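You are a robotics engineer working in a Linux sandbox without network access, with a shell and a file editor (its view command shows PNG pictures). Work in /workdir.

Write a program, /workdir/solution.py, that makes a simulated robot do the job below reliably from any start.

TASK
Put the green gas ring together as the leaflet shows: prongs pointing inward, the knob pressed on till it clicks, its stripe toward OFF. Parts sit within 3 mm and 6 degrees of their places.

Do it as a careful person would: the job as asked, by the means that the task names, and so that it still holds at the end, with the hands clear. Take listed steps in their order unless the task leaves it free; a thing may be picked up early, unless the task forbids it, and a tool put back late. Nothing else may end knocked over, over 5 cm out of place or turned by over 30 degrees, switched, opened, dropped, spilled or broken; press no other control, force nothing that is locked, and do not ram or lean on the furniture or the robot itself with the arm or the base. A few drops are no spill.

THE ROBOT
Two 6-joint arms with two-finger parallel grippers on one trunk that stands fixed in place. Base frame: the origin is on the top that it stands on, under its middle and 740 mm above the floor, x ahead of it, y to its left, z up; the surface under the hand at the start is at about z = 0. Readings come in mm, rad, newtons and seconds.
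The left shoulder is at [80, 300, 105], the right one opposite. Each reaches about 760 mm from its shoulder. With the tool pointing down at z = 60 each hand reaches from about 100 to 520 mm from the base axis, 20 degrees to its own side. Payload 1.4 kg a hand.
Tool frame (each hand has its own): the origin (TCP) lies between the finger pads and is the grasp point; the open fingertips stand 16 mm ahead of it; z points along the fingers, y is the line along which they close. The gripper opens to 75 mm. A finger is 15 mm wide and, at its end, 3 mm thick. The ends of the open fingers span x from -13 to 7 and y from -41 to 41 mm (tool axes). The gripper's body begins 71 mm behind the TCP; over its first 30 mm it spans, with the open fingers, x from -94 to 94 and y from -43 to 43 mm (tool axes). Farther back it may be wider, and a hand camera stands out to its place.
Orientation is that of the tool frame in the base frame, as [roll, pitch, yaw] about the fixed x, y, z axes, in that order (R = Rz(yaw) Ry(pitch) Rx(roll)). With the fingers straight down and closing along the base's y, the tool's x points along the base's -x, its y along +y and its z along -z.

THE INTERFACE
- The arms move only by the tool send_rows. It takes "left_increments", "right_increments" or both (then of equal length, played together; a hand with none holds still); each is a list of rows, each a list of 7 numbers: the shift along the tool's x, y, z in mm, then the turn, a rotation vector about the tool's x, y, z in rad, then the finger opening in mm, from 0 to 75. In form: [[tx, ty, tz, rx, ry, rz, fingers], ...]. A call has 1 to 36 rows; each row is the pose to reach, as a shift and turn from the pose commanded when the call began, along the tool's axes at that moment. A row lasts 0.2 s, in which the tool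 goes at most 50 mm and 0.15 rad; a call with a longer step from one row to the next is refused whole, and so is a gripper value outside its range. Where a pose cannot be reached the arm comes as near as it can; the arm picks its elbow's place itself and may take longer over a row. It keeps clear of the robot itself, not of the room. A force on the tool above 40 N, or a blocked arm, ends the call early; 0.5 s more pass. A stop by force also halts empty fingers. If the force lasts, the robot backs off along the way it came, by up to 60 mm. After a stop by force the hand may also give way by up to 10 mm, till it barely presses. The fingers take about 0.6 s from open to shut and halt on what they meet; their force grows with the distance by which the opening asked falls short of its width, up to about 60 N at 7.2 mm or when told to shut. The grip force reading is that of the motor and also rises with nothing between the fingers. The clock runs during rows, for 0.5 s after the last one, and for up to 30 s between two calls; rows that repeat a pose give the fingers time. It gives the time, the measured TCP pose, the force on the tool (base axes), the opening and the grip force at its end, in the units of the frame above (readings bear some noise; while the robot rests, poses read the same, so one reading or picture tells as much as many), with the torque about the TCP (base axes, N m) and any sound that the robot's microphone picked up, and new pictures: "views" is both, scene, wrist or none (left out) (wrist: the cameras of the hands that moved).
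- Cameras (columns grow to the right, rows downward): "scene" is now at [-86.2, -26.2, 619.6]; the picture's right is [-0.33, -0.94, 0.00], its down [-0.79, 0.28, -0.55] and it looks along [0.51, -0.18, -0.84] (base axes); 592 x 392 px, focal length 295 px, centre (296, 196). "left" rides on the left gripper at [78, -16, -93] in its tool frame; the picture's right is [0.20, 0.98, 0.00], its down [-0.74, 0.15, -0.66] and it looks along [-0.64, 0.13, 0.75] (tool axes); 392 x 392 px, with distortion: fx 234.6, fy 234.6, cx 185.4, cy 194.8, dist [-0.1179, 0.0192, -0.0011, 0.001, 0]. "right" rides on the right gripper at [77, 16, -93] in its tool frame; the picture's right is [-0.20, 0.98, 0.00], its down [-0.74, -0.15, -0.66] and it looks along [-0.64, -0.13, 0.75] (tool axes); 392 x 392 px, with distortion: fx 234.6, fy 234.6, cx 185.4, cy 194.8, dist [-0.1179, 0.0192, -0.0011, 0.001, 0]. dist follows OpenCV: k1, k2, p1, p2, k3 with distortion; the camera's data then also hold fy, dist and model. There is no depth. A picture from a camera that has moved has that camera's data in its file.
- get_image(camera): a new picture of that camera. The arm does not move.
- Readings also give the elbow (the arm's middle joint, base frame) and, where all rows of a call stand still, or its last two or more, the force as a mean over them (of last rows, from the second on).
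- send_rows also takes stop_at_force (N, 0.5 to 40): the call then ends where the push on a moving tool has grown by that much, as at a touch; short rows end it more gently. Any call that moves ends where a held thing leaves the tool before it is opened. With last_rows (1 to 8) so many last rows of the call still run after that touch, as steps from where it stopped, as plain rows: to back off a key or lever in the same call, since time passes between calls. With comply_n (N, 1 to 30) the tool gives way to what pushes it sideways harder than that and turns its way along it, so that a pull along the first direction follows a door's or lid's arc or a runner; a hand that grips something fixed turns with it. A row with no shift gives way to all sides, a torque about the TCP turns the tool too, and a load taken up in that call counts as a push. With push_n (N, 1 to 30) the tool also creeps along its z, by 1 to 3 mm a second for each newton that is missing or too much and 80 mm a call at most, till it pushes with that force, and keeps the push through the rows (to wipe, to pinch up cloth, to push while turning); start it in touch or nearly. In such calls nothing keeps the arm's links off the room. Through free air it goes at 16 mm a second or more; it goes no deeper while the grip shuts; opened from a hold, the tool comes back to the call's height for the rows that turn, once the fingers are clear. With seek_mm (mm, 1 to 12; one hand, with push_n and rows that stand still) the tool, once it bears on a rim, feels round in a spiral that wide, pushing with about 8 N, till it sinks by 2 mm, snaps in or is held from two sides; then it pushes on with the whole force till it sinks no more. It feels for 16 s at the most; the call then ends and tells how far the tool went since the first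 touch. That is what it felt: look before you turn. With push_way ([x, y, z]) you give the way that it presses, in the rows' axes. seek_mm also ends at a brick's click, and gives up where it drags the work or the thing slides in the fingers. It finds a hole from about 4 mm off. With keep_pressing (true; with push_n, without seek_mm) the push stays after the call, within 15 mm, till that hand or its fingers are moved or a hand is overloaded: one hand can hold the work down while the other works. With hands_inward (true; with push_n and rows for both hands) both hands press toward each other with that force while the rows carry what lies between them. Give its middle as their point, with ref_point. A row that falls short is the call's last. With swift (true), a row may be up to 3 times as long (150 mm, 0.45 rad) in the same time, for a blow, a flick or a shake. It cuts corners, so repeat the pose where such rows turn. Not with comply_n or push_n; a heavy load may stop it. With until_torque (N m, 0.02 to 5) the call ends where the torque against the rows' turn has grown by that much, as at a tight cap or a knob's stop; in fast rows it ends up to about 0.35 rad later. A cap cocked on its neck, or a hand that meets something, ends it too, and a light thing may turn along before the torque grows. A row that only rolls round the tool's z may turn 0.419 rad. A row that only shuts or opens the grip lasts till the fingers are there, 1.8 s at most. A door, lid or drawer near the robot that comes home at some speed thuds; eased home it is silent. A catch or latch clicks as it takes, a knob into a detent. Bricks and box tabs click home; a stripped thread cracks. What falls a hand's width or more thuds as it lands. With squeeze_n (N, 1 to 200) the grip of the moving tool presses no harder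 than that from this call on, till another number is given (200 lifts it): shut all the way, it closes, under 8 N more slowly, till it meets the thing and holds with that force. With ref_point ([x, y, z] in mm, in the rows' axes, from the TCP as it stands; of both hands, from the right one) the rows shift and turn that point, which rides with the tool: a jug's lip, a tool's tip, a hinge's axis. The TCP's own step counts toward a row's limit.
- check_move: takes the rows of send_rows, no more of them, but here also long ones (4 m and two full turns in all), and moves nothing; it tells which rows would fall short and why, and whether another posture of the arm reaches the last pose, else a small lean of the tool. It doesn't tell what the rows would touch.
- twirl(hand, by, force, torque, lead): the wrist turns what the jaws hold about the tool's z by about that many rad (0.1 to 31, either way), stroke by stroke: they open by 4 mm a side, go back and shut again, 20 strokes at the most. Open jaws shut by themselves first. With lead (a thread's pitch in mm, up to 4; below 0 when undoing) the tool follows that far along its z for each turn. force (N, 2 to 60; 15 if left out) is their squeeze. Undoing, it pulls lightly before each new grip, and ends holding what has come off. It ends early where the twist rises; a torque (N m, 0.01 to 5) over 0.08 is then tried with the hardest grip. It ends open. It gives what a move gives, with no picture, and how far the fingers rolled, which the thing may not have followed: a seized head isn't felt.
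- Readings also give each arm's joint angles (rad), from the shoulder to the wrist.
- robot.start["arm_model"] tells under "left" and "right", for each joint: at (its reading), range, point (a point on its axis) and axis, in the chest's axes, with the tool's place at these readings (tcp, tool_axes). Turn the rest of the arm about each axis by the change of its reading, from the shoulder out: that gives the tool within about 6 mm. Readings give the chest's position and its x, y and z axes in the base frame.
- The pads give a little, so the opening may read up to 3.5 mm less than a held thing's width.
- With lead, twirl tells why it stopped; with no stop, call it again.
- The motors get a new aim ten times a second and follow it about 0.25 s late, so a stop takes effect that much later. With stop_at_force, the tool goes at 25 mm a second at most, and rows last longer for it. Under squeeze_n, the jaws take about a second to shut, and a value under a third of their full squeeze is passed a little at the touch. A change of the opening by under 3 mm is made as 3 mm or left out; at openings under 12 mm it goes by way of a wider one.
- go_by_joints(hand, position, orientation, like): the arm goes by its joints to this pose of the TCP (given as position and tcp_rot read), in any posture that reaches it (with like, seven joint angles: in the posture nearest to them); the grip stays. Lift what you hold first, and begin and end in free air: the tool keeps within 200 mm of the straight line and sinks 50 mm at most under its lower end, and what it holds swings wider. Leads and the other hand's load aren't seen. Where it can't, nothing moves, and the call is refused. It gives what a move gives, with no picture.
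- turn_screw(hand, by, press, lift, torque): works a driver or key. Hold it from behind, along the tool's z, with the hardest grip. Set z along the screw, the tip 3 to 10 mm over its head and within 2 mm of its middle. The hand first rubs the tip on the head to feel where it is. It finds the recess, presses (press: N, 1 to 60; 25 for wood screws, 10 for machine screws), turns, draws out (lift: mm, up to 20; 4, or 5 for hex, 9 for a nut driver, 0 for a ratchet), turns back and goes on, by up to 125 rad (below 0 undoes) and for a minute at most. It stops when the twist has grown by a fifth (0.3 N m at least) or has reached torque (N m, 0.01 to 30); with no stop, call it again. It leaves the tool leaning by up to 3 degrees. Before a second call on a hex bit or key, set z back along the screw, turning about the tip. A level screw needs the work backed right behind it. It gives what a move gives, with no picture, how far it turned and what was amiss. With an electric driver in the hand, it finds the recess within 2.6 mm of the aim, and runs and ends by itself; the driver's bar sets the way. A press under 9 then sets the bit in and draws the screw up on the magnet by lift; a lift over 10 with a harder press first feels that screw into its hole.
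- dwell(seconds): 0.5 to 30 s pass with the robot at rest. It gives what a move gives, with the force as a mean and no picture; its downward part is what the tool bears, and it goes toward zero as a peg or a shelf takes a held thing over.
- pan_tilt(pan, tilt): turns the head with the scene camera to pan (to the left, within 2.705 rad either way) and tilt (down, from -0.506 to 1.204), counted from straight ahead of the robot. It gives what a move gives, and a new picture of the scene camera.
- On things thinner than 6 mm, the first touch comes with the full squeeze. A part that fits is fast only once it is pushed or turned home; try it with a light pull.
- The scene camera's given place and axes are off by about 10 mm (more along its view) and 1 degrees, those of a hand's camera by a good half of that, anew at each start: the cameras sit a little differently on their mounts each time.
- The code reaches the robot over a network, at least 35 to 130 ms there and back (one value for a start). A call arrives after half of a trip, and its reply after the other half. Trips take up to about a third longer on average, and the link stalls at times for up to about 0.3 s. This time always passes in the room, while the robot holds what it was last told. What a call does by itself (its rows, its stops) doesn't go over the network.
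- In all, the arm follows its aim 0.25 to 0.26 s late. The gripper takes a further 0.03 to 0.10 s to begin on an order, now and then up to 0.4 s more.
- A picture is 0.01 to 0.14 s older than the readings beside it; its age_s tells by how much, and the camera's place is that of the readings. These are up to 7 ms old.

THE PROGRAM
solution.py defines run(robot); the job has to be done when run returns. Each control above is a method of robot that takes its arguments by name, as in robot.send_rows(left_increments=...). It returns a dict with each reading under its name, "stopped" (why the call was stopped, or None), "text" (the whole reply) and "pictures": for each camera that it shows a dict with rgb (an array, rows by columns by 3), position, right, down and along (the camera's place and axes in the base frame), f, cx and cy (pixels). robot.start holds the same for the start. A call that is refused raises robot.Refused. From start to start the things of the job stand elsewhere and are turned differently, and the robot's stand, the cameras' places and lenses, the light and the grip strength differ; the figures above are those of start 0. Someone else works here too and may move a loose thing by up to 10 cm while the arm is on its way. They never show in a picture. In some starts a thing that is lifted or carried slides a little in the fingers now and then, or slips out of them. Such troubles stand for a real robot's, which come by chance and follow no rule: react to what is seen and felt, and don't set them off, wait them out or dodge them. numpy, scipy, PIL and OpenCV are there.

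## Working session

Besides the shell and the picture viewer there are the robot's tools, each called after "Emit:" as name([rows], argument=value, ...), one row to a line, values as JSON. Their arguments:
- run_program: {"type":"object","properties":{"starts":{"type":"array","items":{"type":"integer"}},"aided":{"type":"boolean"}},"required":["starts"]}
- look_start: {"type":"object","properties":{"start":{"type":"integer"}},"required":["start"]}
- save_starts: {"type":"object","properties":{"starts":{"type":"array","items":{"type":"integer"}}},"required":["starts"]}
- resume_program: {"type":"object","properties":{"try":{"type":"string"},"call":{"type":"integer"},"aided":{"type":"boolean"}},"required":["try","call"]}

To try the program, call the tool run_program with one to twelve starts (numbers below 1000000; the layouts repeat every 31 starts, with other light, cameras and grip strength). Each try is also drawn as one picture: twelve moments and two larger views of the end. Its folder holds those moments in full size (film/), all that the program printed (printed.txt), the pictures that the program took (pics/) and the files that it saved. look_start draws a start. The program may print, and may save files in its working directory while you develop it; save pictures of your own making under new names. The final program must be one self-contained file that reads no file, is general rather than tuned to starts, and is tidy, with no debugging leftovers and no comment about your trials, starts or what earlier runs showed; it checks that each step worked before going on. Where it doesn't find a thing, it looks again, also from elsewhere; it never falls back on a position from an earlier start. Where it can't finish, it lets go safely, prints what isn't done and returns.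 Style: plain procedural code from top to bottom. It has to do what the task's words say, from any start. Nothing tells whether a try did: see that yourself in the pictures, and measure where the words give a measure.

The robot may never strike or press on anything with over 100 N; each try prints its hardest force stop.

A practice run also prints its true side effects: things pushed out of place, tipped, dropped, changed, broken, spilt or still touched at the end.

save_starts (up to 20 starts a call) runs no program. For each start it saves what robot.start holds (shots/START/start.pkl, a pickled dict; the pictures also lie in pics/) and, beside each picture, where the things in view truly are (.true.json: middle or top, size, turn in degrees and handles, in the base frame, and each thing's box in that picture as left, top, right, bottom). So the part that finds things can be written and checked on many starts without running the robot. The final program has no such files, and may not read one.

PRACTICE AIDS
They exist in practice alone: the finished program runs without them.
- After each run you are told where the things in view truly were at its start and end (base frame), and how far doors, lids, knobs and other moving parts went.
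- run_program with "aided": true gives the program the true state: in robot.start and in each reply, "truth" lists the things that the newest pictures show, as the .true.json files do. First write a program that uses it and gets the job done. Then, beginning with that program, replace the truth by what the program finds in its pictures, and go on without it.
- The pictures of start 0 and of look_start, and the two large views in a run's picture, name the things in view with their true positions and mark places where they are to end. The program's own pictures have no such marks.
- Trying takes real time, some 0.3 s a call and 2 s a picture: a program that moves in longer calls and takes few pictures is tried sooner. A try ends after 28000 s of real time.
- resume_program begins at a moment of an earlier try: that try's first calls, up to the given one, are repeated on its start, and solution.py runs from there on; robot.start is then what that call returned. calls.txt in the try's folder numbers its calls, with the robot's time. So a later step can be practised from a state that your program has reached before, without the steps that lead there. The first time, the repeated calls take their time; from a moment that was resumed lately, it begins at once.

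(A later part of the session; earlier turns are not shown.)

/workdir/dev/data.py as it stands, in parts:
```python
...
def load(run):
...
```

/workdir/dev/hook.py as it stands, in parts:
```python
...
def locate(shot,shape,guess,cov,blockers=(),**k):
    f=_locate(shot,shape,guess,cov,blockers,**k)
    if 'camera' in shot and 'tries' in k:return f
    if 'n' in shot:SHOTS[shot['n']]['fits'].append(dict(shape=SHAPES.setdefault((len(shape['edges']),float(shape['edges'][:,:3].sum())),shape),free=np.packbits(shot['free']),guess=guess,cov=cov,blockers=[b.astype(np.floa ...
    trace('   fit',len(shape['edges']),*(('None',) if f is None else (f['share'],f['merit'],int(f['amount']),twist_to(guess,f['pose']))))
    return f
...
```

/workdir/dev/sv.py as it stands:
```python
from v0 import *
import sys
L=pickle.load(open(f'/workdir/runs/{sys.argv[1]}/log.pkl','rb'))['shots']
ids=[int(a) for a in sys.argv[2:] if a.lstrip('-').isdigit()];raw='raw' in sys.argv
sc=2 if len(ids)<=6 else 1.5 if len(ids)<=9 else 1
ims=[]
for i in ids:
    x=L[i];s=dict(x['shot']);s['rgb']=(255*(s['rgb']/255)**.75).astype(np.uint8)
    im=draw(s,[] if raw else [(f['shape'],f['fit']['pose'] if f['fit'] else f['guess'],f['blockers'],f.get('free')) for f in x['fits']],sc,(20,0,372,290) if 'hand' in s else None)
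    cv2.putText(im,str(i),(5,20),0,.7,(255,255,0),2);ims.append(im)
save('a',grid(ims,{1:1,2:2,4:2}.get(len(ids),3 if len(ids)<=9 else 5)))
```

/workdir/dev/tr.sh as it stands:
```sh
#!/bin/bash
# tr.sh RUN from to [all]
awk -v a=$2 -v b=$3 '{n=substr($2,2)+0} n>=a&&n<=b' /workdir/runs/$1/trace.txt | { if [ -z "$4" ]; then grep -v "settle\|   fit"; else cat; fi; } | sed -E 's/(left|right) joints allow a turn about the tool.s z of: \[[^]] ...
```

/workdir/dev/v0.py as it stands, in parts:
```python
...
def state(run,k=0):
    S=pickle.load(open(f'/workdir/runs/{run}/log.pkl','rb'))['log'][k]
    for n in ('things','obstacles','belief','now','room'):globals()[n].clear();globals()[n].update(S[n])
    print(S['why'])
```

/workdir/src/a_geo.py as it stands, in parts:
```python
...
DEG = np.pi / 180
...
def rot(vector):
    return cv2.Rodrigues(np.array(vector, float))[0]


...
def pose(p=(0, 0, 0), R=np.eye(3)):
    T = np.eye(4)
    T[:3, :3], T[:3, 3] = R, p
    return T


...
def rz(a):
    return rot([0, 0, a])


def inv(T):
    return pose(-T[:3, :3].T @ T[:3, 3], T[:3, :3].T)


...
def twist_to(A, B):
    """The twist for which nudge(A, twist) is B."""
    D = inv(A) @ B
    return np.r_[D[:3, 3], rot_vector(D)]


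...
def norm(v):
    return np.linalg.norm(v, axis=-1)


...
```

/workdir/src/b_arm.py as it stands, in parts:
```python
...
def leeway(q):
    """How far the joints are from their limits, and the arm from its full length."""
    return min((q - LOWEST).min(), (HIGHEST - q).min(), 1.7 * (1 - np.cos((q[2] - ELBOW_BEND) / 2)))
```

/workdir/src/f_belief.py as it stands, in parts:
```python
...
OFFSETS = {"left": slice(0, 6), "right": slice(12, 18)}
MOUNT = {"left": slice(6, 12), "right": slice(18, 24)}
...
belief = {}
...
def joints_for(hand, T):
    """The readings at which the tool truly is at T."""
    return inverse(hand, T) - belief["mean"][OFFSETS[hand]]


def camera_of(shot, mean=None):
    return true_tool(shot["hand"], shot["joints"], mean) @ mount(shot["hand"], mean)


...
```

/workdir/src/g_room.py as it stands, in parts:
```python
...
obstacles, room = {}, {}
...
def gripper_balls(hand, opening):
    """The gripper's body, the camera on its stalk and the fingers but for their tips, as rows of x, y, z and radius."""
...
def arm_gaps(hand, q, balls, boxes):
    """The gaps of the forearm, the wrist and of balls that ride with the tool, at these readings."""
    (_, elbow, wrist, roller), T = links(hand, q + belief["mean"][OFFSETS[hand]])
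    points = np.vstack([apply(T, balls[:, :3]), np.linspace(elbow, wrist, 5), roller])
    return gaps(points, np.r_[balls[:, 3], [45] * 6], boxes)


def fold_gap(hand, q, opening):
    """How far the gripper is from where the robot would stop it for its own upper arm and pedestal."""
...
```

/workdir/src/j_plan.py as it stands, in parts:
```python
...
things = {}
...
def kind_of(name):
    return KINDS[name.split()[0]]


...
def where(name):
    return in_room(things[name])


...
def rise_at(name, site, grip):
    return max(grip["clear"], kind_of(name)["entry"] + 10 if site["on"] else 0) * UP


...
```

```bash
cd /workdir/dev; export OMP_NUM_THREADS=1 OPENBLAS_NUM_THREADS=1; cat > q14.py <<'E'
from v0 import *
state('027_start20',0)
for n in things: print(n,where(n)[:3,3],things[n]['on'])
name='ring';T=where(name);hand='left'
names=[n for n in obstacles if n!=name];boxes=[obstacles[n] for n in names]
res=[]
for grip in kind_of(name)['grips']:
    balls=gripper_balls(hand,grip['opening']);rise=pose(rise_at(name,things[name],grip))
    for turn in np.arange(0,360,12)*DEG:
        hold=T@pose(R=rz(turn))@grip['pose'];q=joints_for(hand,hold);ab=joints_for(hand,rise@hold)
        lw=min(leeway(q),leeway(ab))
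        if lw<-0.05:continue
        g=arm_gaps(hand,q,balls,boxes)
        res.append((lw,min(fold_gap(hand,q,grip['opening']),fold_gap(hand,ab,grip['opening'])),g.min(),names[g.argmin()],round(-np.arcsin(grip['pose'][2,0])/DEG),grip['opening'],round(turn/DEG),q))
res.sort(key=lambda r:-min(r[0]*300,r[1],r[2]))
for r in res[:25]:print('%.3f %.1f %.1f'%r[:3],*r[3:])
print(len(res))
E
python3 q14.py; grep -c . /workdir/runs/027_start20/trace.txt; grep -n "no reach" /workdir/runs/027_start20/trace.txt | cut -c1-300 | head
```

```text
the ring is out of reach
prong 0 [262.31  25.33  10.  ] rack
prong 1 [258.41 -14.48  10.  ] rack
prong 2 [254.51 -54.29  10.  ] rack
prong 3 [250.62 -94.1   10.  ] rack
stove [298.06 165.32  -0.  ] None
leaflet [481.18 188.17  -0.  ] None
rack [256.46 -34.39   0.  ] None
cap [ 67.77 -78.39   0.  ] None
knob [363.95 -15.28   0.  ] None
ring [ -7.11 245.72   0.  ] None
dish [298.06 165.32  56.8 ] stove
head [298.06 165.32  61.5 ] stove
0.189 -5.2 11.2 table -34 64 228 [2.33 0.21 2.35 1.25 1.47 0.05]
0.188 -6.9 11.2 table -34 74 216 [ 2.46  0.21  2.35  1.25  1.51 -0.02]
0.188 -6.9 11.2 table -34 64 216 [ 2.46  0.21  2.35  1.25  1.51 -0.02]
0.230 -8.0 8.1 left -27 64 228 [2.34 0.07 2.41 1.2  1.47 0.06]
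0.194 -8.1 1.5 mast -34 64 240 [2.2  0.2  2.36 1.24 1.42 0.11]
0.189 -9.1 11.2 table -34 74 228 [2.33 0.21 2.35 1.25 1.47 0.05]
0.233 -9.8 14.1 left -27 64 240 [2.21 0.06 2.42 1.2  1.43 0.13]
0.230 -11.0 8.1 left -27 74 228 [2.34 0.07 2.41 1.2  1.47 0.06]
0.239 -11.4 9.5 mast -27 64 252 [2.09 0.04 2.44 1.19 1.39 0.21]
0.274 -11.7 3.5 left -19 64 240 [ 2.23 -0.1   2.49  1.15  1.45  0.16]
0.191 -12.1 11.2 table -34 74 204 [ 2.59  0.21  2.35  1.25  1.56 -0.09]
0.191 -12.1 11.2 table -34 64 204 [ 2.59  0.21  2.35  1.25  1.56 -0.09]
0.246 -12.1 3.0 mast -27 64 264 [1.97 0.01 2.47 1.18 1.36 0.29]
0.194 -12.6 1.5 mast -34 74 240 [2.2  0.2  2.36 1.24 1.42 0.11]
0.202 -10.0 -12.6 mast -34 64 252 [2.07 0.18 2.39 1.23 1.38 0.18]
0.275 -13.1 13.2 left -19 64 252 [ 2.12 -0.12  2.51  1.15  1.42  0.25]
0.311 -13.9 -7.3 left -10 64 240 [ 2.26 -0.29  2.57  1.11  1.47  0.19]
0.233 -14.2 14.1 left -27 74 240 [2.21 0.06 2.42 1.2  1.43 0.13]
0.202 -14.9 -12.6 mast -34 74 252 [2.07 0.18 2.39 1.23 1.38 0.18]
0.308 -15.1 6.4 left -10 64 252 [ 2.16 -0.31  2.58  1.12  1.45  0.3 ]
0.229 -15.4 2.4 left -27 74 216 [ 2.46  0.08  2.41  1.2   1.51 -0.02]
0.229 -15.4 2.4 left -27 64 216 [ 2.46  0.08  2.41  1.2   1.51 -0.02]
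0.198 -15.8 8.7 left -34 74 192 [ 2.72  0.19  2.37  1.24  1.6  -0.16]
0.198 -15.8 8.7 left -34 64 192 [ 2.72  0.19  2.37  1.24  1.6  -0.16]
0.274 -16.1 3.5 left -19 74 240 [ 2.23 -0.1   2.49  1.15  1.45  0.16]
394
144
```

View /workdir/runs/027_start20/film.png

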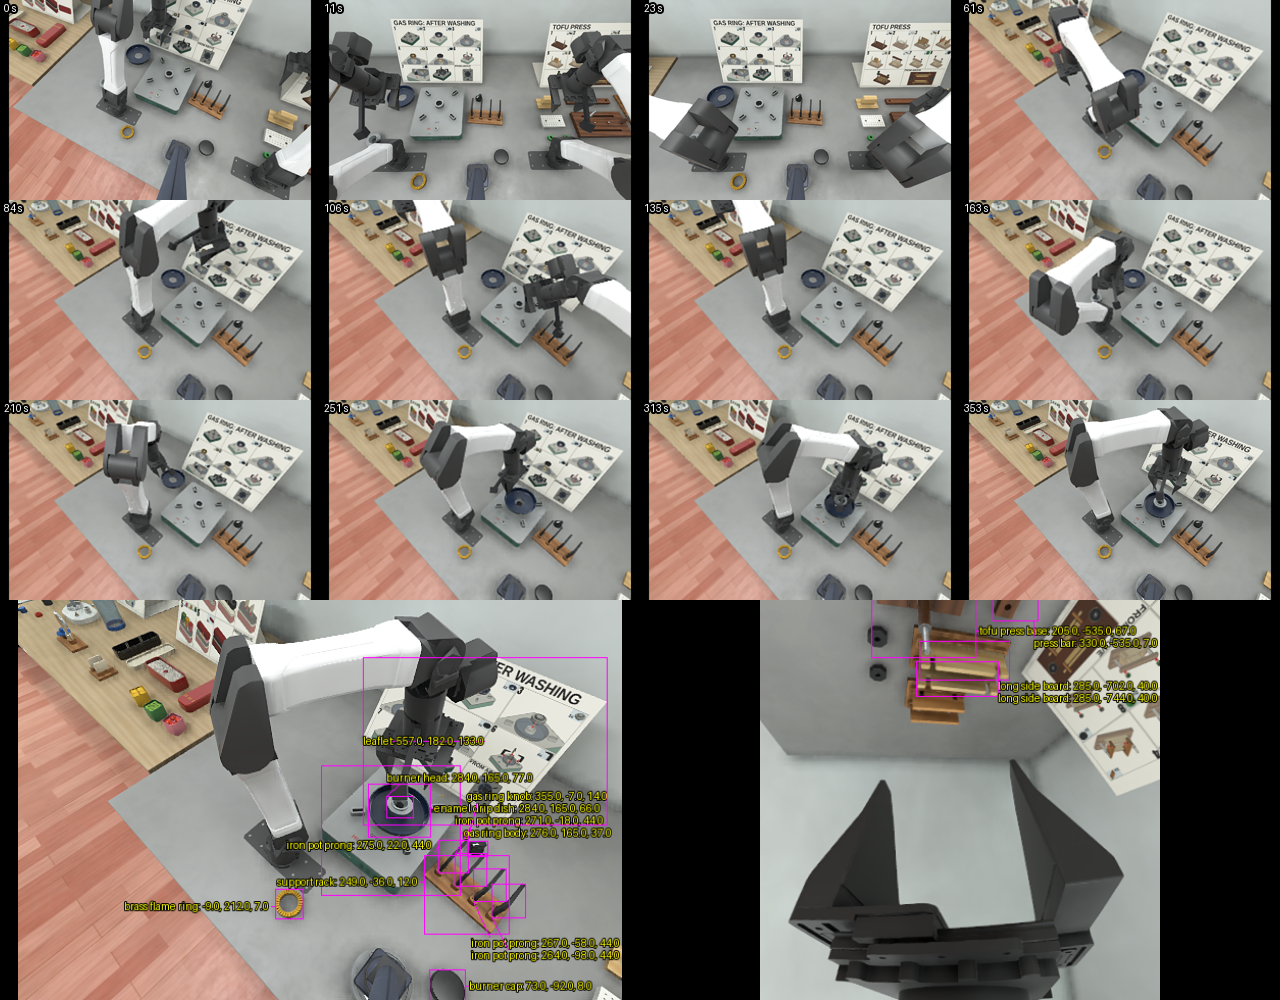

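```bash
cd /workdir; dev/tr.sh 027_start20 0 26 all | head -70
```

```text
24 #7   stove [79, 78, 78, 80, 76, 71]
59 #8    fit 692 0.84 0.83 210 [-1.98  5.41  3.85  0.07  0.03  0.3 ]
61 #9    fit 692 0.90 0.90 224 [ 0.09  0.03 -0.15 -0.01 -0.03  0.04]
67 #10    fit 4160 0.70 0.66 339 [-31.78   7.59  -1.74  -1.62   5.82   1.14]
74 #11    fit 4160 0.64 0.63 300 [ 0.74  0.93 -2.27  0.16  0.16 -0.05]
79 #12    fit 4160 0.70 0.70 305 [-0.07  0.38 -0.09 -0.05  0.14  0.42]
81 #13    fit 4160 0.73 0.73 325 [ 0.25  1.84 -0.84  0.23 -0.04  0.13]
81 #13 FOUND stove st 300,173 le 469,209 ra 268,-23 ca 92,-81 kn 373,-9 he 162,396 ri -3,231 di 383,389
84 #14    fit 458 0.71 0.70 63 [ 11.45 -23.97  -0.75   0.05   0.08   0.18]
84 #14   leaflet 0.71 [469.48 209.25] [481.18 188.17]
84 #14 FIND rack
90 #15    fit 692 0.90 0.88 210 [-5.07 -2.69  4.87 -0.4   0.14  0.37]
92 #16    fit 692 0.93 0.91 224 [-1.27 -0.36  2.36  0.02  0.39  0.44]
101 #17    fit 4160 0.32 0.29 294 [-26.91  17.93   8.58   1.54   0.34  -0.01]
106 #18    fit 4160 0.38 0.34 332 [ 2.83  1.98  6.97  1.2  -0.98  0.06]
109 #19    fit 4160 0.73 0.64 296 [-2.03  4.75  3.53  2.1  -0.53 -0.59]
113 #20   spot rack rack 0.71
113 #20 FOUND rack [256. -34.] -6
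113 #20 FIND dish
128 #21   spot dish dish 0.68
128 #21 FOUND dish [388. 377.] 0
128 #21 FIND ring
146 #22   spot ring ring 0.66
146 #22 FOUND ring [ -7. 246.] 0
146 #22 FIND head
163 #23   spot head head 0.53 dish 0.49
163 #23 FOUND head [159. 426.] 0
163 #23 FIND cap
180 #24   spot cap cap 0.44
189 #25   spot cap cap 0.69
189 #25 FOUND cap [ 68. -78.] 0
189 #25 FIND knob
195 #26   spot knob knob 0.79
195 #26 FOUND knob [364. -15.] 140
```

```bash
cd /workdir/dev; export OMP_NUM_THREADS=1 OPENBLAS_NUM_THREADS=1; python3 sv.py 027_start20 22 raw; cat > q15.py <<'E'
from v0 import *
L=pickle.load(open('/workdir/runs/027_start20/log.pkl','rb'))
state('027_start20',0)
print(belief['mean'][:6]/DEG, belief['mean'][6:12], belief['mean'][12:18]/DEG)
print(np.sqrt(np.diag(belief['covariance']))[:6]/DEG)
s=L['shots'][22];print(s['shot']['joints'],camera_of(s['shot'])[:3,3],s['shot']['position'])
for t in s['truth']:print(t['name'],t['centre'])
E
python3 q15.py
```

```text
the ring is out of reach
[ 1.97 -0.25 -0.8  -3.28  3.96  0.21] [-5.32  0.12 -4.88 -0.    0.   -0.  ] [-3.89  0.71  0.21  2.   -0.02 -3.63]
[0.18 0.19 0.18 0.13 0.1  0.3 ]
[ 1.46  0.55  1.    1.27  1.11 -0.93] [182.39  53.39 197.51] [147.1  67.8 200.9]
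gas ring body [276.0, 165.0, 37.0]
enamel drip dish [367.0, 375.0, 10.0]
burner head [141.0, 420.0, 16.0]
brass flame ring [-9.0, 212.0, 7.0]
burner cap [73.0, -92.0, 8.0]
iron pot prong [275.0, 22.0, 44.0]
iron pot prong [271.0, -18.0, 44.0]
iron pot prong [267.0, -58.0, 44.0]
iron pot prong [264.0, -98.0, 44.0]
gas ring knob [355.0, -7.0, 14.0]
support rack [249.0, -36.0, 12.0]
tomato cup [125.0, 815.0, 21.0]
bean cup [120.0, 910.0, 21.0]
```

View /workdir/v/a.png

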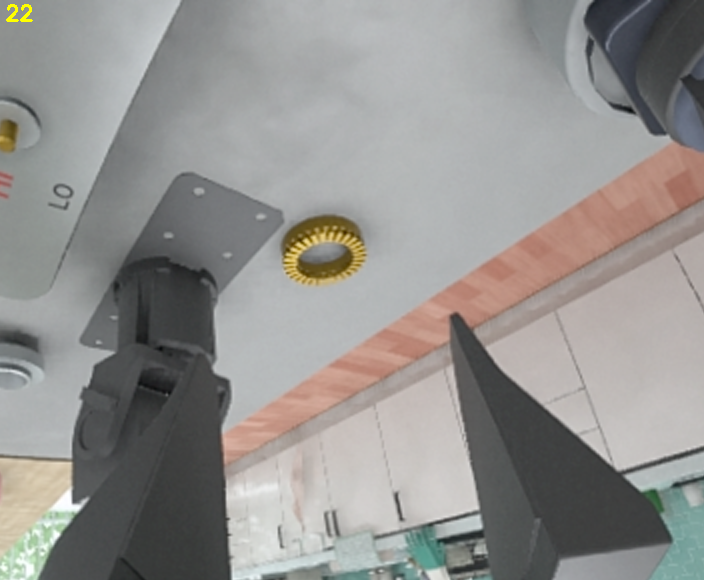

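```bash
cd /workdir/dev; export OMP_NUM_THREADS=1 OPENBLAS_NUM_THREADS=1; python3 sv.py 027_start20 13 17 18 19; cd /workdir; for d in runs/02[5-7]_*; do echo -n "$d: "; grep "fit 4160" $d/trace.txt | awk '{printf "%s ", $5}'; echo; done | cut -c1-200
```

```text
runs/025_start32: 0.67 0.55 0.58 0.68 0.62 0.60 0.63 0.60 
runs/025_start34: 0.65 0.67 0.71 0.69 0.70 0.63 0.66 0.61 0.62 0.65 0.62 
runs/025_start47: 0.64 0.64 0.59 0.66 0.59 0.60 0.60 0.60 0.56 
runs/025_start48: 0.69 0.62 0.65 0.64 0.72 0.69 0.69 0.05 0.59 0.57 0.57 0.59 0.53 
runs/025_start57: 0.74 0.69 0.67 0.74 0.62 0.49 0.66 0.77 0.77 0.74 0.72 
runs/025_start65: 0.68 0.66 0.66 0.67 0.56 0.63 0.70 0.67 0.70 0.71 0.63 
runs/025_start70: 0.66 0.66 0.64 0.66 0.62 0.64 0.59 0.75 0.72 0.75 0.75 0.65 
runs/025_start79: 0.68 0.60 0.68 0.63 0.51 0.59 0.67 0.63 0.70 0.75 0.64 
runs/026_start13: 0.66 0.63 0.64 0.65 0.62 0.66 0.75 0.74 0.70 0.68 0.66 0.69 0.70 0.69 0.68 0.72 0.69 0.70 0.70 0.70 0.68 0.69 0.69 0.70 0.70 0.68 0.70 0.70 0.69 0.69 0.69 0.73 0.70 0.70 0.69 0.69 
runs/026_start19: 0.72 0.66 0.64 0.73 0.06 0.68 0.71 0.65 0.68 0.70 0.69 0.69 0.70 0.69 0.68 0.70 0.67 0.67 0.69 0.69 0.69 0.68 0.70 0.69 0.67 0.69 0.70 0.69 0.69 0.72 0.67 0.68 
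runs/026_start32: 0.63 0.59 0.57 0.63 0.68 0.58 0.56 0.55 0.54 0.61 0.63 0.53 0.54 0.55 0.63 0.56 0.58 0.53 0.62 0.61 0.62 0.61 0.54 0.54 0.56 0.56 0.54 0.54 0.62 0.60 0.67 0.60 0.62 0.62 
runs/026_start34: 0.66 0.68 0.71 0.69 0.72 0.64 0.67 0.69 0.56 0.65 0.66 0.66 0.67 0.68 0.66 0.67 0.68 0.67 0.67 0.65 0.65 0.67 0.67 0.66 0.66 0.68 0.68 0.66 0.65 0.66 0.70 0.68 0.67 0.67 
runs/026_start47: 0.65 0.07 0.71 0.68 0.61 0.73 0.67 0.59 0.60 0.62 0.62 0.50 0.62 0.62 0.61 0.61 0.63 0.62 0.64 0.62 0.62 0.62 0.61 0.61 0.64 0.63 0.63 0.61 0.64 0.65 0.62 0.66 0.60 0.65 0.64 0.66 
runs/026_start48: 0.69 0.67 0.66 0.66 0.71 0.70 0.68 0.67 0.67 0.70 0.71 0.67 0.70 0.71 0.67 0.66 0.70 0.70 0.69 0.69 0.70 0.69 0.69 0.70 0.70 0.68 0.67 0.68 0.69 0.68 0.70 0.72 0.70 0.70 
runs/026_start57: 0.74 0.68 0.69 0.73 0.65 0.50 0.64 0.78 0.78 0.78 0.81 0.81 0.80 0.77 0.77 0.80 0.77 0.76 0.77 0.79 0.80 0.79 0.80 0.78 0.78 0.79 0.79 0.78 0.77 0.81 0.79 0.77 0.77 0.80 
runs/026_start70: 0.66 0.65 0.65 0.65 0.65 0.65 0.60 0.57 0.56 0.54 0.55 0.55 0.55 0.54 0.55 0.55 0.57 0.55 0.56 0.56 0.57 0.54 0.56 0.57 0.56 0.55 0.57 0.56 0.56 0.55 0.55 0.56 0.56 0.57 0.54 
runs/027_start11: 0.69 0.72 0.68 0.73 0.75 0.77 0.78 0.74 
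runs/027_start14: 0.66 0.63 0.61 0.72 0.63 0.59 0.61 0.60 
runs/027_start15: 0.62 0.63 0.57 0.67 0.57 0.59 0.65 0.61 
runs/027_start2: 0.71 0.63 0.67 0.63 0.74 0.64 0.67 0.73 0.75 0.74 0.73 
runs/027_start20: 0.70 0.64 0.70 0.73 0.32 0.38 0.73 0.60 0.66 0.67 0.64 
runs/027_start23: 0.66 0.71 0.73 0.64 0.70 0.61 0.62 0.65 0.61 0.65 0.58 
runs/027_start5: 0.70 0.63 0.59 0.69 0.66 0.69 0.67 0.63 
runs/027_start6: 0.65 0.08 0.73 0.68 0.61 0.72 0.64 0.64 0.66 0.62 0.65 0.69 0.64 
runs/027_start65: 0.66 0.67 0.65 0.66 0.55 0.62 0.68 0.66 0.68 0.71 0.66 
runs/027_start70: 0.66 0.65 0.65 0.65 0.62 0.67 0.58 0.74 0.72 0.75 0.64 
runs/027_start79: 0.66 0.63 0.69 0.63 0.52 0.57 0.69 0.68 0.72 0.73 0.71 
runs/027_start9: 0.73 0.67 0.70 0.74 0.66 0.69 0.70 0.64 
```

View /workdir/v/a.png

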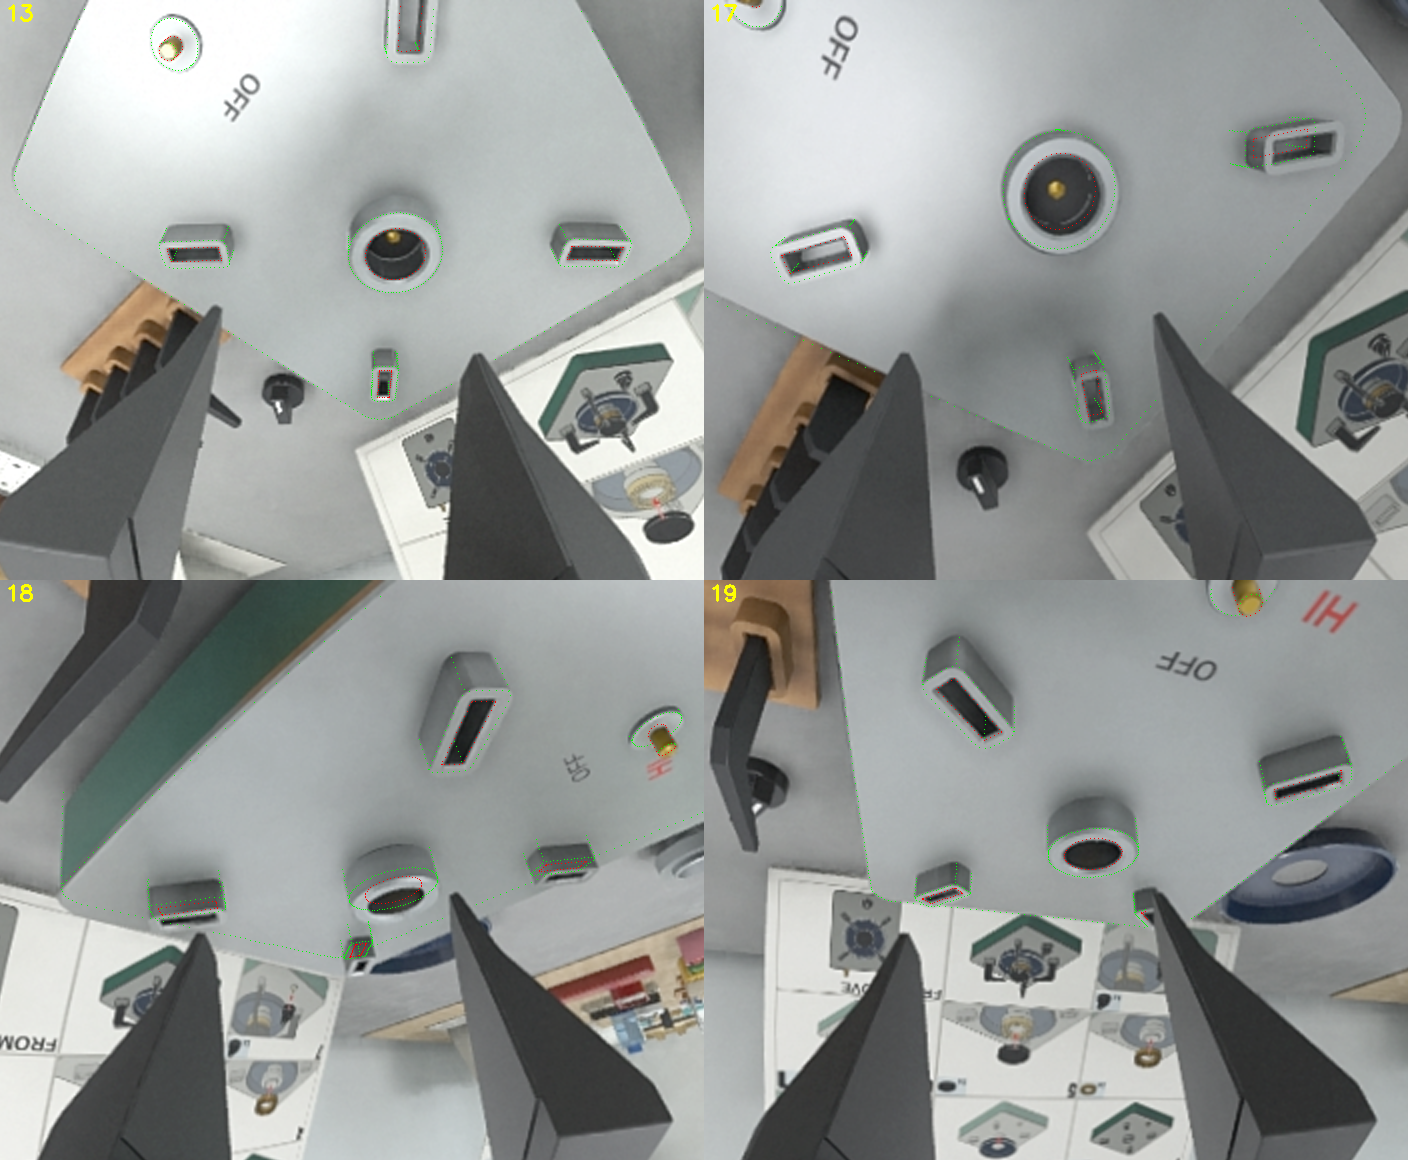

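```bash
cd /workdir/dev; export OMP_NUM_THREADS=1 OPENBLAS_NUM_THREADS=1; cat > q16.py <<'E'
from v0 import *
for r in ('027_start20','027_start6','026_start47','026_start19','025_start48','025_start57'):
    L=pickle.load(open(f'/workdir/runs/{r}/log.pkl','rb'))['shots']
    for i,x in enumerate(L):
        for f in x['fits']:
            if len(f['shape']['edges'])==4160 and f['fit'] and f['fit']['share']<0.5:
                s=dict(x['shot'],free=np.unpackbits(f['free'])[:392*392].reshape(392,392)>0)
                print(r,i,'%.2f'%f['fit']['share'],'sd',np.sqrt(np.diag(f['cov']))/[1,1,1,DEG,DEG,DEG])
                for k,tries in ((1,5),(1,12),(2.25,5),(2.25,12),(4,12),(9,12)):
                    t0=time.time();g=locate(s,f['shape'],f['guess'],k*f['cov'],tries=tries);o=twist_to(f['guess'],g['pose'])
                    print('    ',k,tries,'%.2f'%g['share'],o/[1,1,1,DEG,DEG,DEG],'m2 %.0f'%(o@np.linalg.solve(f['cov'],o)),'%.1fs'%(time.time()-t0))
E
python3 q16.py
```

```text
027_start20 17 0.32 sd [14.59 11.93  6.52  1.72  1.84  3.32]
     1 5 0.32 [-26.91  17.93   8.58   1.54   0.34  -0.01] m2 10 0.3s
     1 12 0.32 [-26.91  17.93   8.58   1.54   0.34  -0.01] m2 10 0.3s
     2.25 5 0.32 [-26.64  18.02   8.69   1.64   0.01   0.02] m2 11 0.3s
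     2.25 12 0.50 [-24.49  22.52  16.55   5.    -1.45  -0.21] m2 36 0.3s
     4 12 0.34 [-24.21  19.28   9.39   2.86  -2.32   0.32] m2 27 0.4s
     9 12 0.31 [-21.54  15.62   2.13   0.89  -0.68  -0.73] m2 11 0.4s
027_start20 18 0.38 sd [2.67 2.3  1.99 0.51 0.58 0.43]
     1 5 0.38 [ 2.83  1.98  6.97  1.2  -0.98  0.06] m2 14 0.1s
     1 12 0.38 [ 2.83  1.98  6.97  1.2  -0.98  0.06] m2 14 0.2s
     2.25 5 0.64 [ 4.95  3.54 12.88  3.22 -2.92  0.34] m2 75 0.1s
     2.25 12 0.64 [ 4.95  3.54 12.88  3.22 -2.92  0.34] m2 75 0.2s
     4 12 0.66 [ 5.17  3.85 12.96  3.42 -3.17  0.2 ] m2 82 0.3s
     9 12 0.67 [ 5.31  4.02 13.    3.52 -3.3   0.13] m2 87 0.3s
027_start6 11 0.08 sd [2.43 2.74 1.6  0.56 0.45 0.41]
     1 5 0.08 [ 0.01 -1.08 -0.3  -0.12  0.09  0.14] m2 0 0.1s
     1 12 0.08 [ 0.01 -1.08 -0.3  -0.12  0.09  0.14] m2 0 0.1s
     2.25 5 0.12 [-5.32 11.24 -1.21  1.6   0.14  0.25] m2 21 0.1s
     2.25 12 0.12 [-5.32 11.24 -1.21  1.6   0.14  0.25] m2 21 0.2s
     4 12 0.15 [-6.26 12.34 -6.72  1.8   0.68  0.19] m2 42 0.2s
     9 12 0.16 [-6.08 12.09 -7.86  1.41  0.86  0.13] m2 50 0.3s
026_start47 11 0.07 sd [4.23 2.88 1.69 0.55 0.69 0.4 ]
     1 5 0.07 [ 2.22 -0.41  1.81 -0.02 -0.34 -0.01] m2 1 0.1s
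     1 12 0.07 [ 2.22 -0.41  1.81 -0.02 -0.34 -0.01] m2 1 0.1s
     2.25 5 0.14 [-18.1    0.81  -2.94  -0.11   2.54   0.74] m2 27 0.1s
     2.25 12 0.14 [-18.1    0.81  -2.94  -0.11   2.54   0.74] m2 27 0.3s
     4 12 0.18 [-16.6    4.29  -6.86   1.64   1.49   0.21] m2 59 0.3s
     9 12 0.54 [-26.25  13.41  -0.83   1.03   0.73   0.17] m2 215 0.3s
026_start47 40 0.50 sd [1.39 1.87 1.62 0.3  0.3  0.3 ]
     1 5 0.50 [-1.17  1.12  1.24  0.12 -0.16  0.01] m2 3 0.1s
     1 12 0.50 [-1.17  1.12  1.24  0.12 -0.16  0.01] m2 3 0.1s
     2.25 5 0.51 [-1.19  1.09  1.47  0.14 -0.24  0.  ] m2 4 0.1s
     2.25 12 0.51 [-1.19  1.09  1.47  0.14 -0.24  0.  ] m2 4 0.1s
     4 12 0.62 [ 0.43  0.84  1.13  0.24 -0.03 -0.13] m2 3 0.1s
     9 12 0.62 [ 0.42  0.82  1.12  0.25 -0.02 -0.13] m2 3 0.1s
026_start19 21 0.06 sd [1.78 2.11 1.54 0.33 0.33 0.31]
     1 5 0.06 [-0.76  1.65 -0.33  0.17  0.1   0.05] m2 1 0.1s
     1 12 0.06 [-0.76  1.65 -0.33  0.17  0.1   0.05] m2 1 0.1s
     2.25 5 0.07 [-2.7   1.69 -0.11  0.09  0.19  0.21] m2 4 0.1s
     2.25 12 0.07 [-2.7   1.69 -0.11  0.09  0.19  0.21] m2 4 0.1s
     4 12 0.10 [ -2.83 -10.48  -0.48  -0.96   0.19  -0.28] m2 30 0.1s
     9 12 0.12 [11.02 -1.06  2.9  -0.06 -1.06 -0.27] m2 41 0.2s
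025_start48 30 0.05 sd [1.81 1.73 1.3  0.31 0.3  0.31]
     1 5 0.05 [-1.17 -0.2  -0.22 -0.02  0.09 -0.05] m2 0 0.1s
     1 12 0.05 [-1.17 -0.2  -0.22 -0.02  0.09 -0.05] m2 0 0.1s
     2.25 5 0.05 [ 0.16  0.31 -0.13  0.02 -0.01  0.04] m2 0 0.1s
     2.25 12 0.05 [ 0.16  0.31 -0.13  0.02 -0.01  0.04] m2 0 0.1s
     4 12 0.06 [-3.75  0.18  1.03 -0.06  0.3  -0.15] m2 6 0.1s
     9 12 0.07 [-2.95 -0.14  3.56 -0.23  0.29 -0.08] m2 14 0.2s
025_start57 17 0.49 sd [3.03 2.39 1.93 0.55 0.59 0.43]
     1 5 0.49 [-3.65  0.5   0.79  0.32  0.23 -0.46] m2 4 0.1s
     1 12 0.49 [-3.65  0.5   0.79  0.32  0.23 -0.46] m2 4 0.1s
     2.25 5 0.49 [-3.83  0.75  0.85  0.38  0.26 -0.5 ] m2 5 0.1s
     2.25 12 0.49 [-3.83  0.75  0.85  0.38  0.26 -0.5 ] m2 5 0.1s
     4 12 0.49 [-3.88  0.84  0.87  0.4   0.26 -0.5 ] m2 5 0.2s
     9 12 0.49 [-3.91  0.88  0.86  0.42  0.27 -0.51] m2 5 0.3s
```

```bash
cd /workdir/dev; export OMP_NUM_THREADS=1 OPENBLAS_NUM_THREADS=1; cat > q17.py <<'E'
from v0 import *
import sys
rng=np.random.default_rng(int(sys.argv[1]))
def wide(shot,shape,guess,C,sure=0.55):
    fit=locate(shot,shape,guess,C);out=[fit]
    for k in (2.25,1,4,1):
        if fit['share']<sure:
            g=locate(shot,shape,guess if k>1 else fit['pose'],k*C if k>1 else 0.5*C,tries=10)
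            if g and g['share']>fit['share']+0.03:fit=g
        out.append(fit)
    return out
R=[]
for r in sorted(glob.glob('/workdir/runs/027_*'))[int(sys.argv[1])::2]:
    L=pickle.load(open(f'{r}/log.pkl','rb'))['shots']
    for i,x in enumerate(L):
        for f in x['fits']:
            if len(f['shape']['edges'])==4160 and f['fit'] and f['fit']['share']>0.5 and f['cov'][0,0]+f['cov'][1,1]>150:
                s=dict(x['shot'],free=np.unpackbits(f['free'])[:392*392].reshape(392,392)>0)
                for n in range(8):
                    d=np.linalg.cholesky(f['cov'])@rng.normal(size=6)*1.6
                    guess=f['fit']['pose']@inv(pose(d[:3],rot(d[3:])))
                    o=wide(s,f['shape'],guess,f['cov'])
                    R.append([norm(twist_to(g['pose'],f['fit']['pose'])[:3])<2.5 for g in o]+[o[-1]['share']])
R=np.array(R);print(len(R),R.mean(0),np.sort(R[R[:,4]==0,5]))
E
python3 q17.py 0 & python3 q17.py 1; wait
```

```text
88 [0.82 0.85 0.98 0.98 0.98 0.67] [0.18 0.55]
64 [0.8  0.81 0.97 0.97 0.98 0.63] [0.33]
```

```bash
cd /workdir/dev; export OMP_NUM_THREADS=1 OPENBLAS_NUM_THREADS=1; cat > q18.py <<'E'
from v0 import *
A={True:[],False:[]}
for r in sorted(glob.glob('/workdir/runs/02[57]_*')):
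    L=pickle.load(open(f'{r}/log.pkl','rb'))['shots']
    for i,x in enumerate(L):
        for f in x['fits']:
            if f['shape']['mix']==(0.1,0.3,0.6) and f['fit']: A[bool(x.get('held'))].append((f['fit']['merit'],r[-11:],i,x.get('held') and x['held']['name'],int(f['fit']['amount'])))
for k in A:
    A[k].sort();print(k,len(A[k]),np.percentile([a[0] for a in A[k]],[1,3,10,50]))
    for a in A[k][:14]:print('   %.2f'%a[0],*a[1:])
E
python3 q18.py
```

```text
True 930 [0.34 0.38 0.42 0.5 ]
   0.05 025_start48 30 dish 162
   0.27 025_start34 179 prong 1 547
   0.29 025_start47 69 cap 675
   0.30 027_start15 76 prong 3 539
   0.32 027_start15 50 ring 612
   0.32 025_start32 65 ring 602
   0.32 025_start32 94 prong 2 395
   0.32 027_start14 50 ring 574
   0.33 027_start70 83 prong 3 402
   0.34 025_start48 61 head 610
   0.35 /027_start6 65 ring 617
   0.36 025_start48 175 prong 2 719
   0.36 /027_start9 47 ring 534
   0.36 027_start15 41 head 651
False 524 [0.34 0.38 0.42 0.51]
   0.08 /027_start6 11 None 278
   0.29 027_start20 17 None 294
   0.32 025_start47 80 None 902
   0.32 025_start47 70 None 864
   0.34 025_start34 105 None 625
   0.34 027_start20 18 None 332
   0.34 027_start23 33 None 594
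   0.35 025_start32 119 None 920
   0.35 027_start15 71 None 621
   0.36 025_start70 91 None 512
   0.36 027_start70 101 None 651
   0.36 027_start70 74 None 777
   0.37 027_start23 119 None 606
   0.37 027_start15 78 None 615
```

```bash
cd /workdir/dev; export OMP_NUM_THREADS=1 OPENBLAS_NUM_THREADS=1; cat > q19.py <<'E'
from v0 import *
A=[];B=[]
for r in sorted(glob.glob('/workdir/runs/02[5-7]_*')):
    S=pickle.load(open(f'{r}/log.pkl','rb'))['log'][-1]
    for h in S['now']['calibrated']:
        m=S['belief']['mean'];A.append(m[OFFSETS[h]]/DEG);B.append(m[MOUNT[h]]/[1,1,1,DEG,DEG,DEG])
A=np.array(A);B=np.array(B);print(len(A),A.mean(0),A.std(0),np.abs(A).max(0));print(B.mean(0),B.std(0),np.abs(B).max(0))
E
python3 q19.py
```

```text
45 [ 0.07  0.35 -0.43  0.75  0.54 -0.43] [1.26 0.41 0.34 1.58 1.52 2.16] [3.89 1.32 1.29 3.28 3.96 5.62]
[ 0.96 -1.21  1.09 -0.04  0.14 -0.07] [3.46 2.75 7.29 0.3  0.32 0.37] [ 8.55  5.85 14.03  0.73  1.09  0.85]
```

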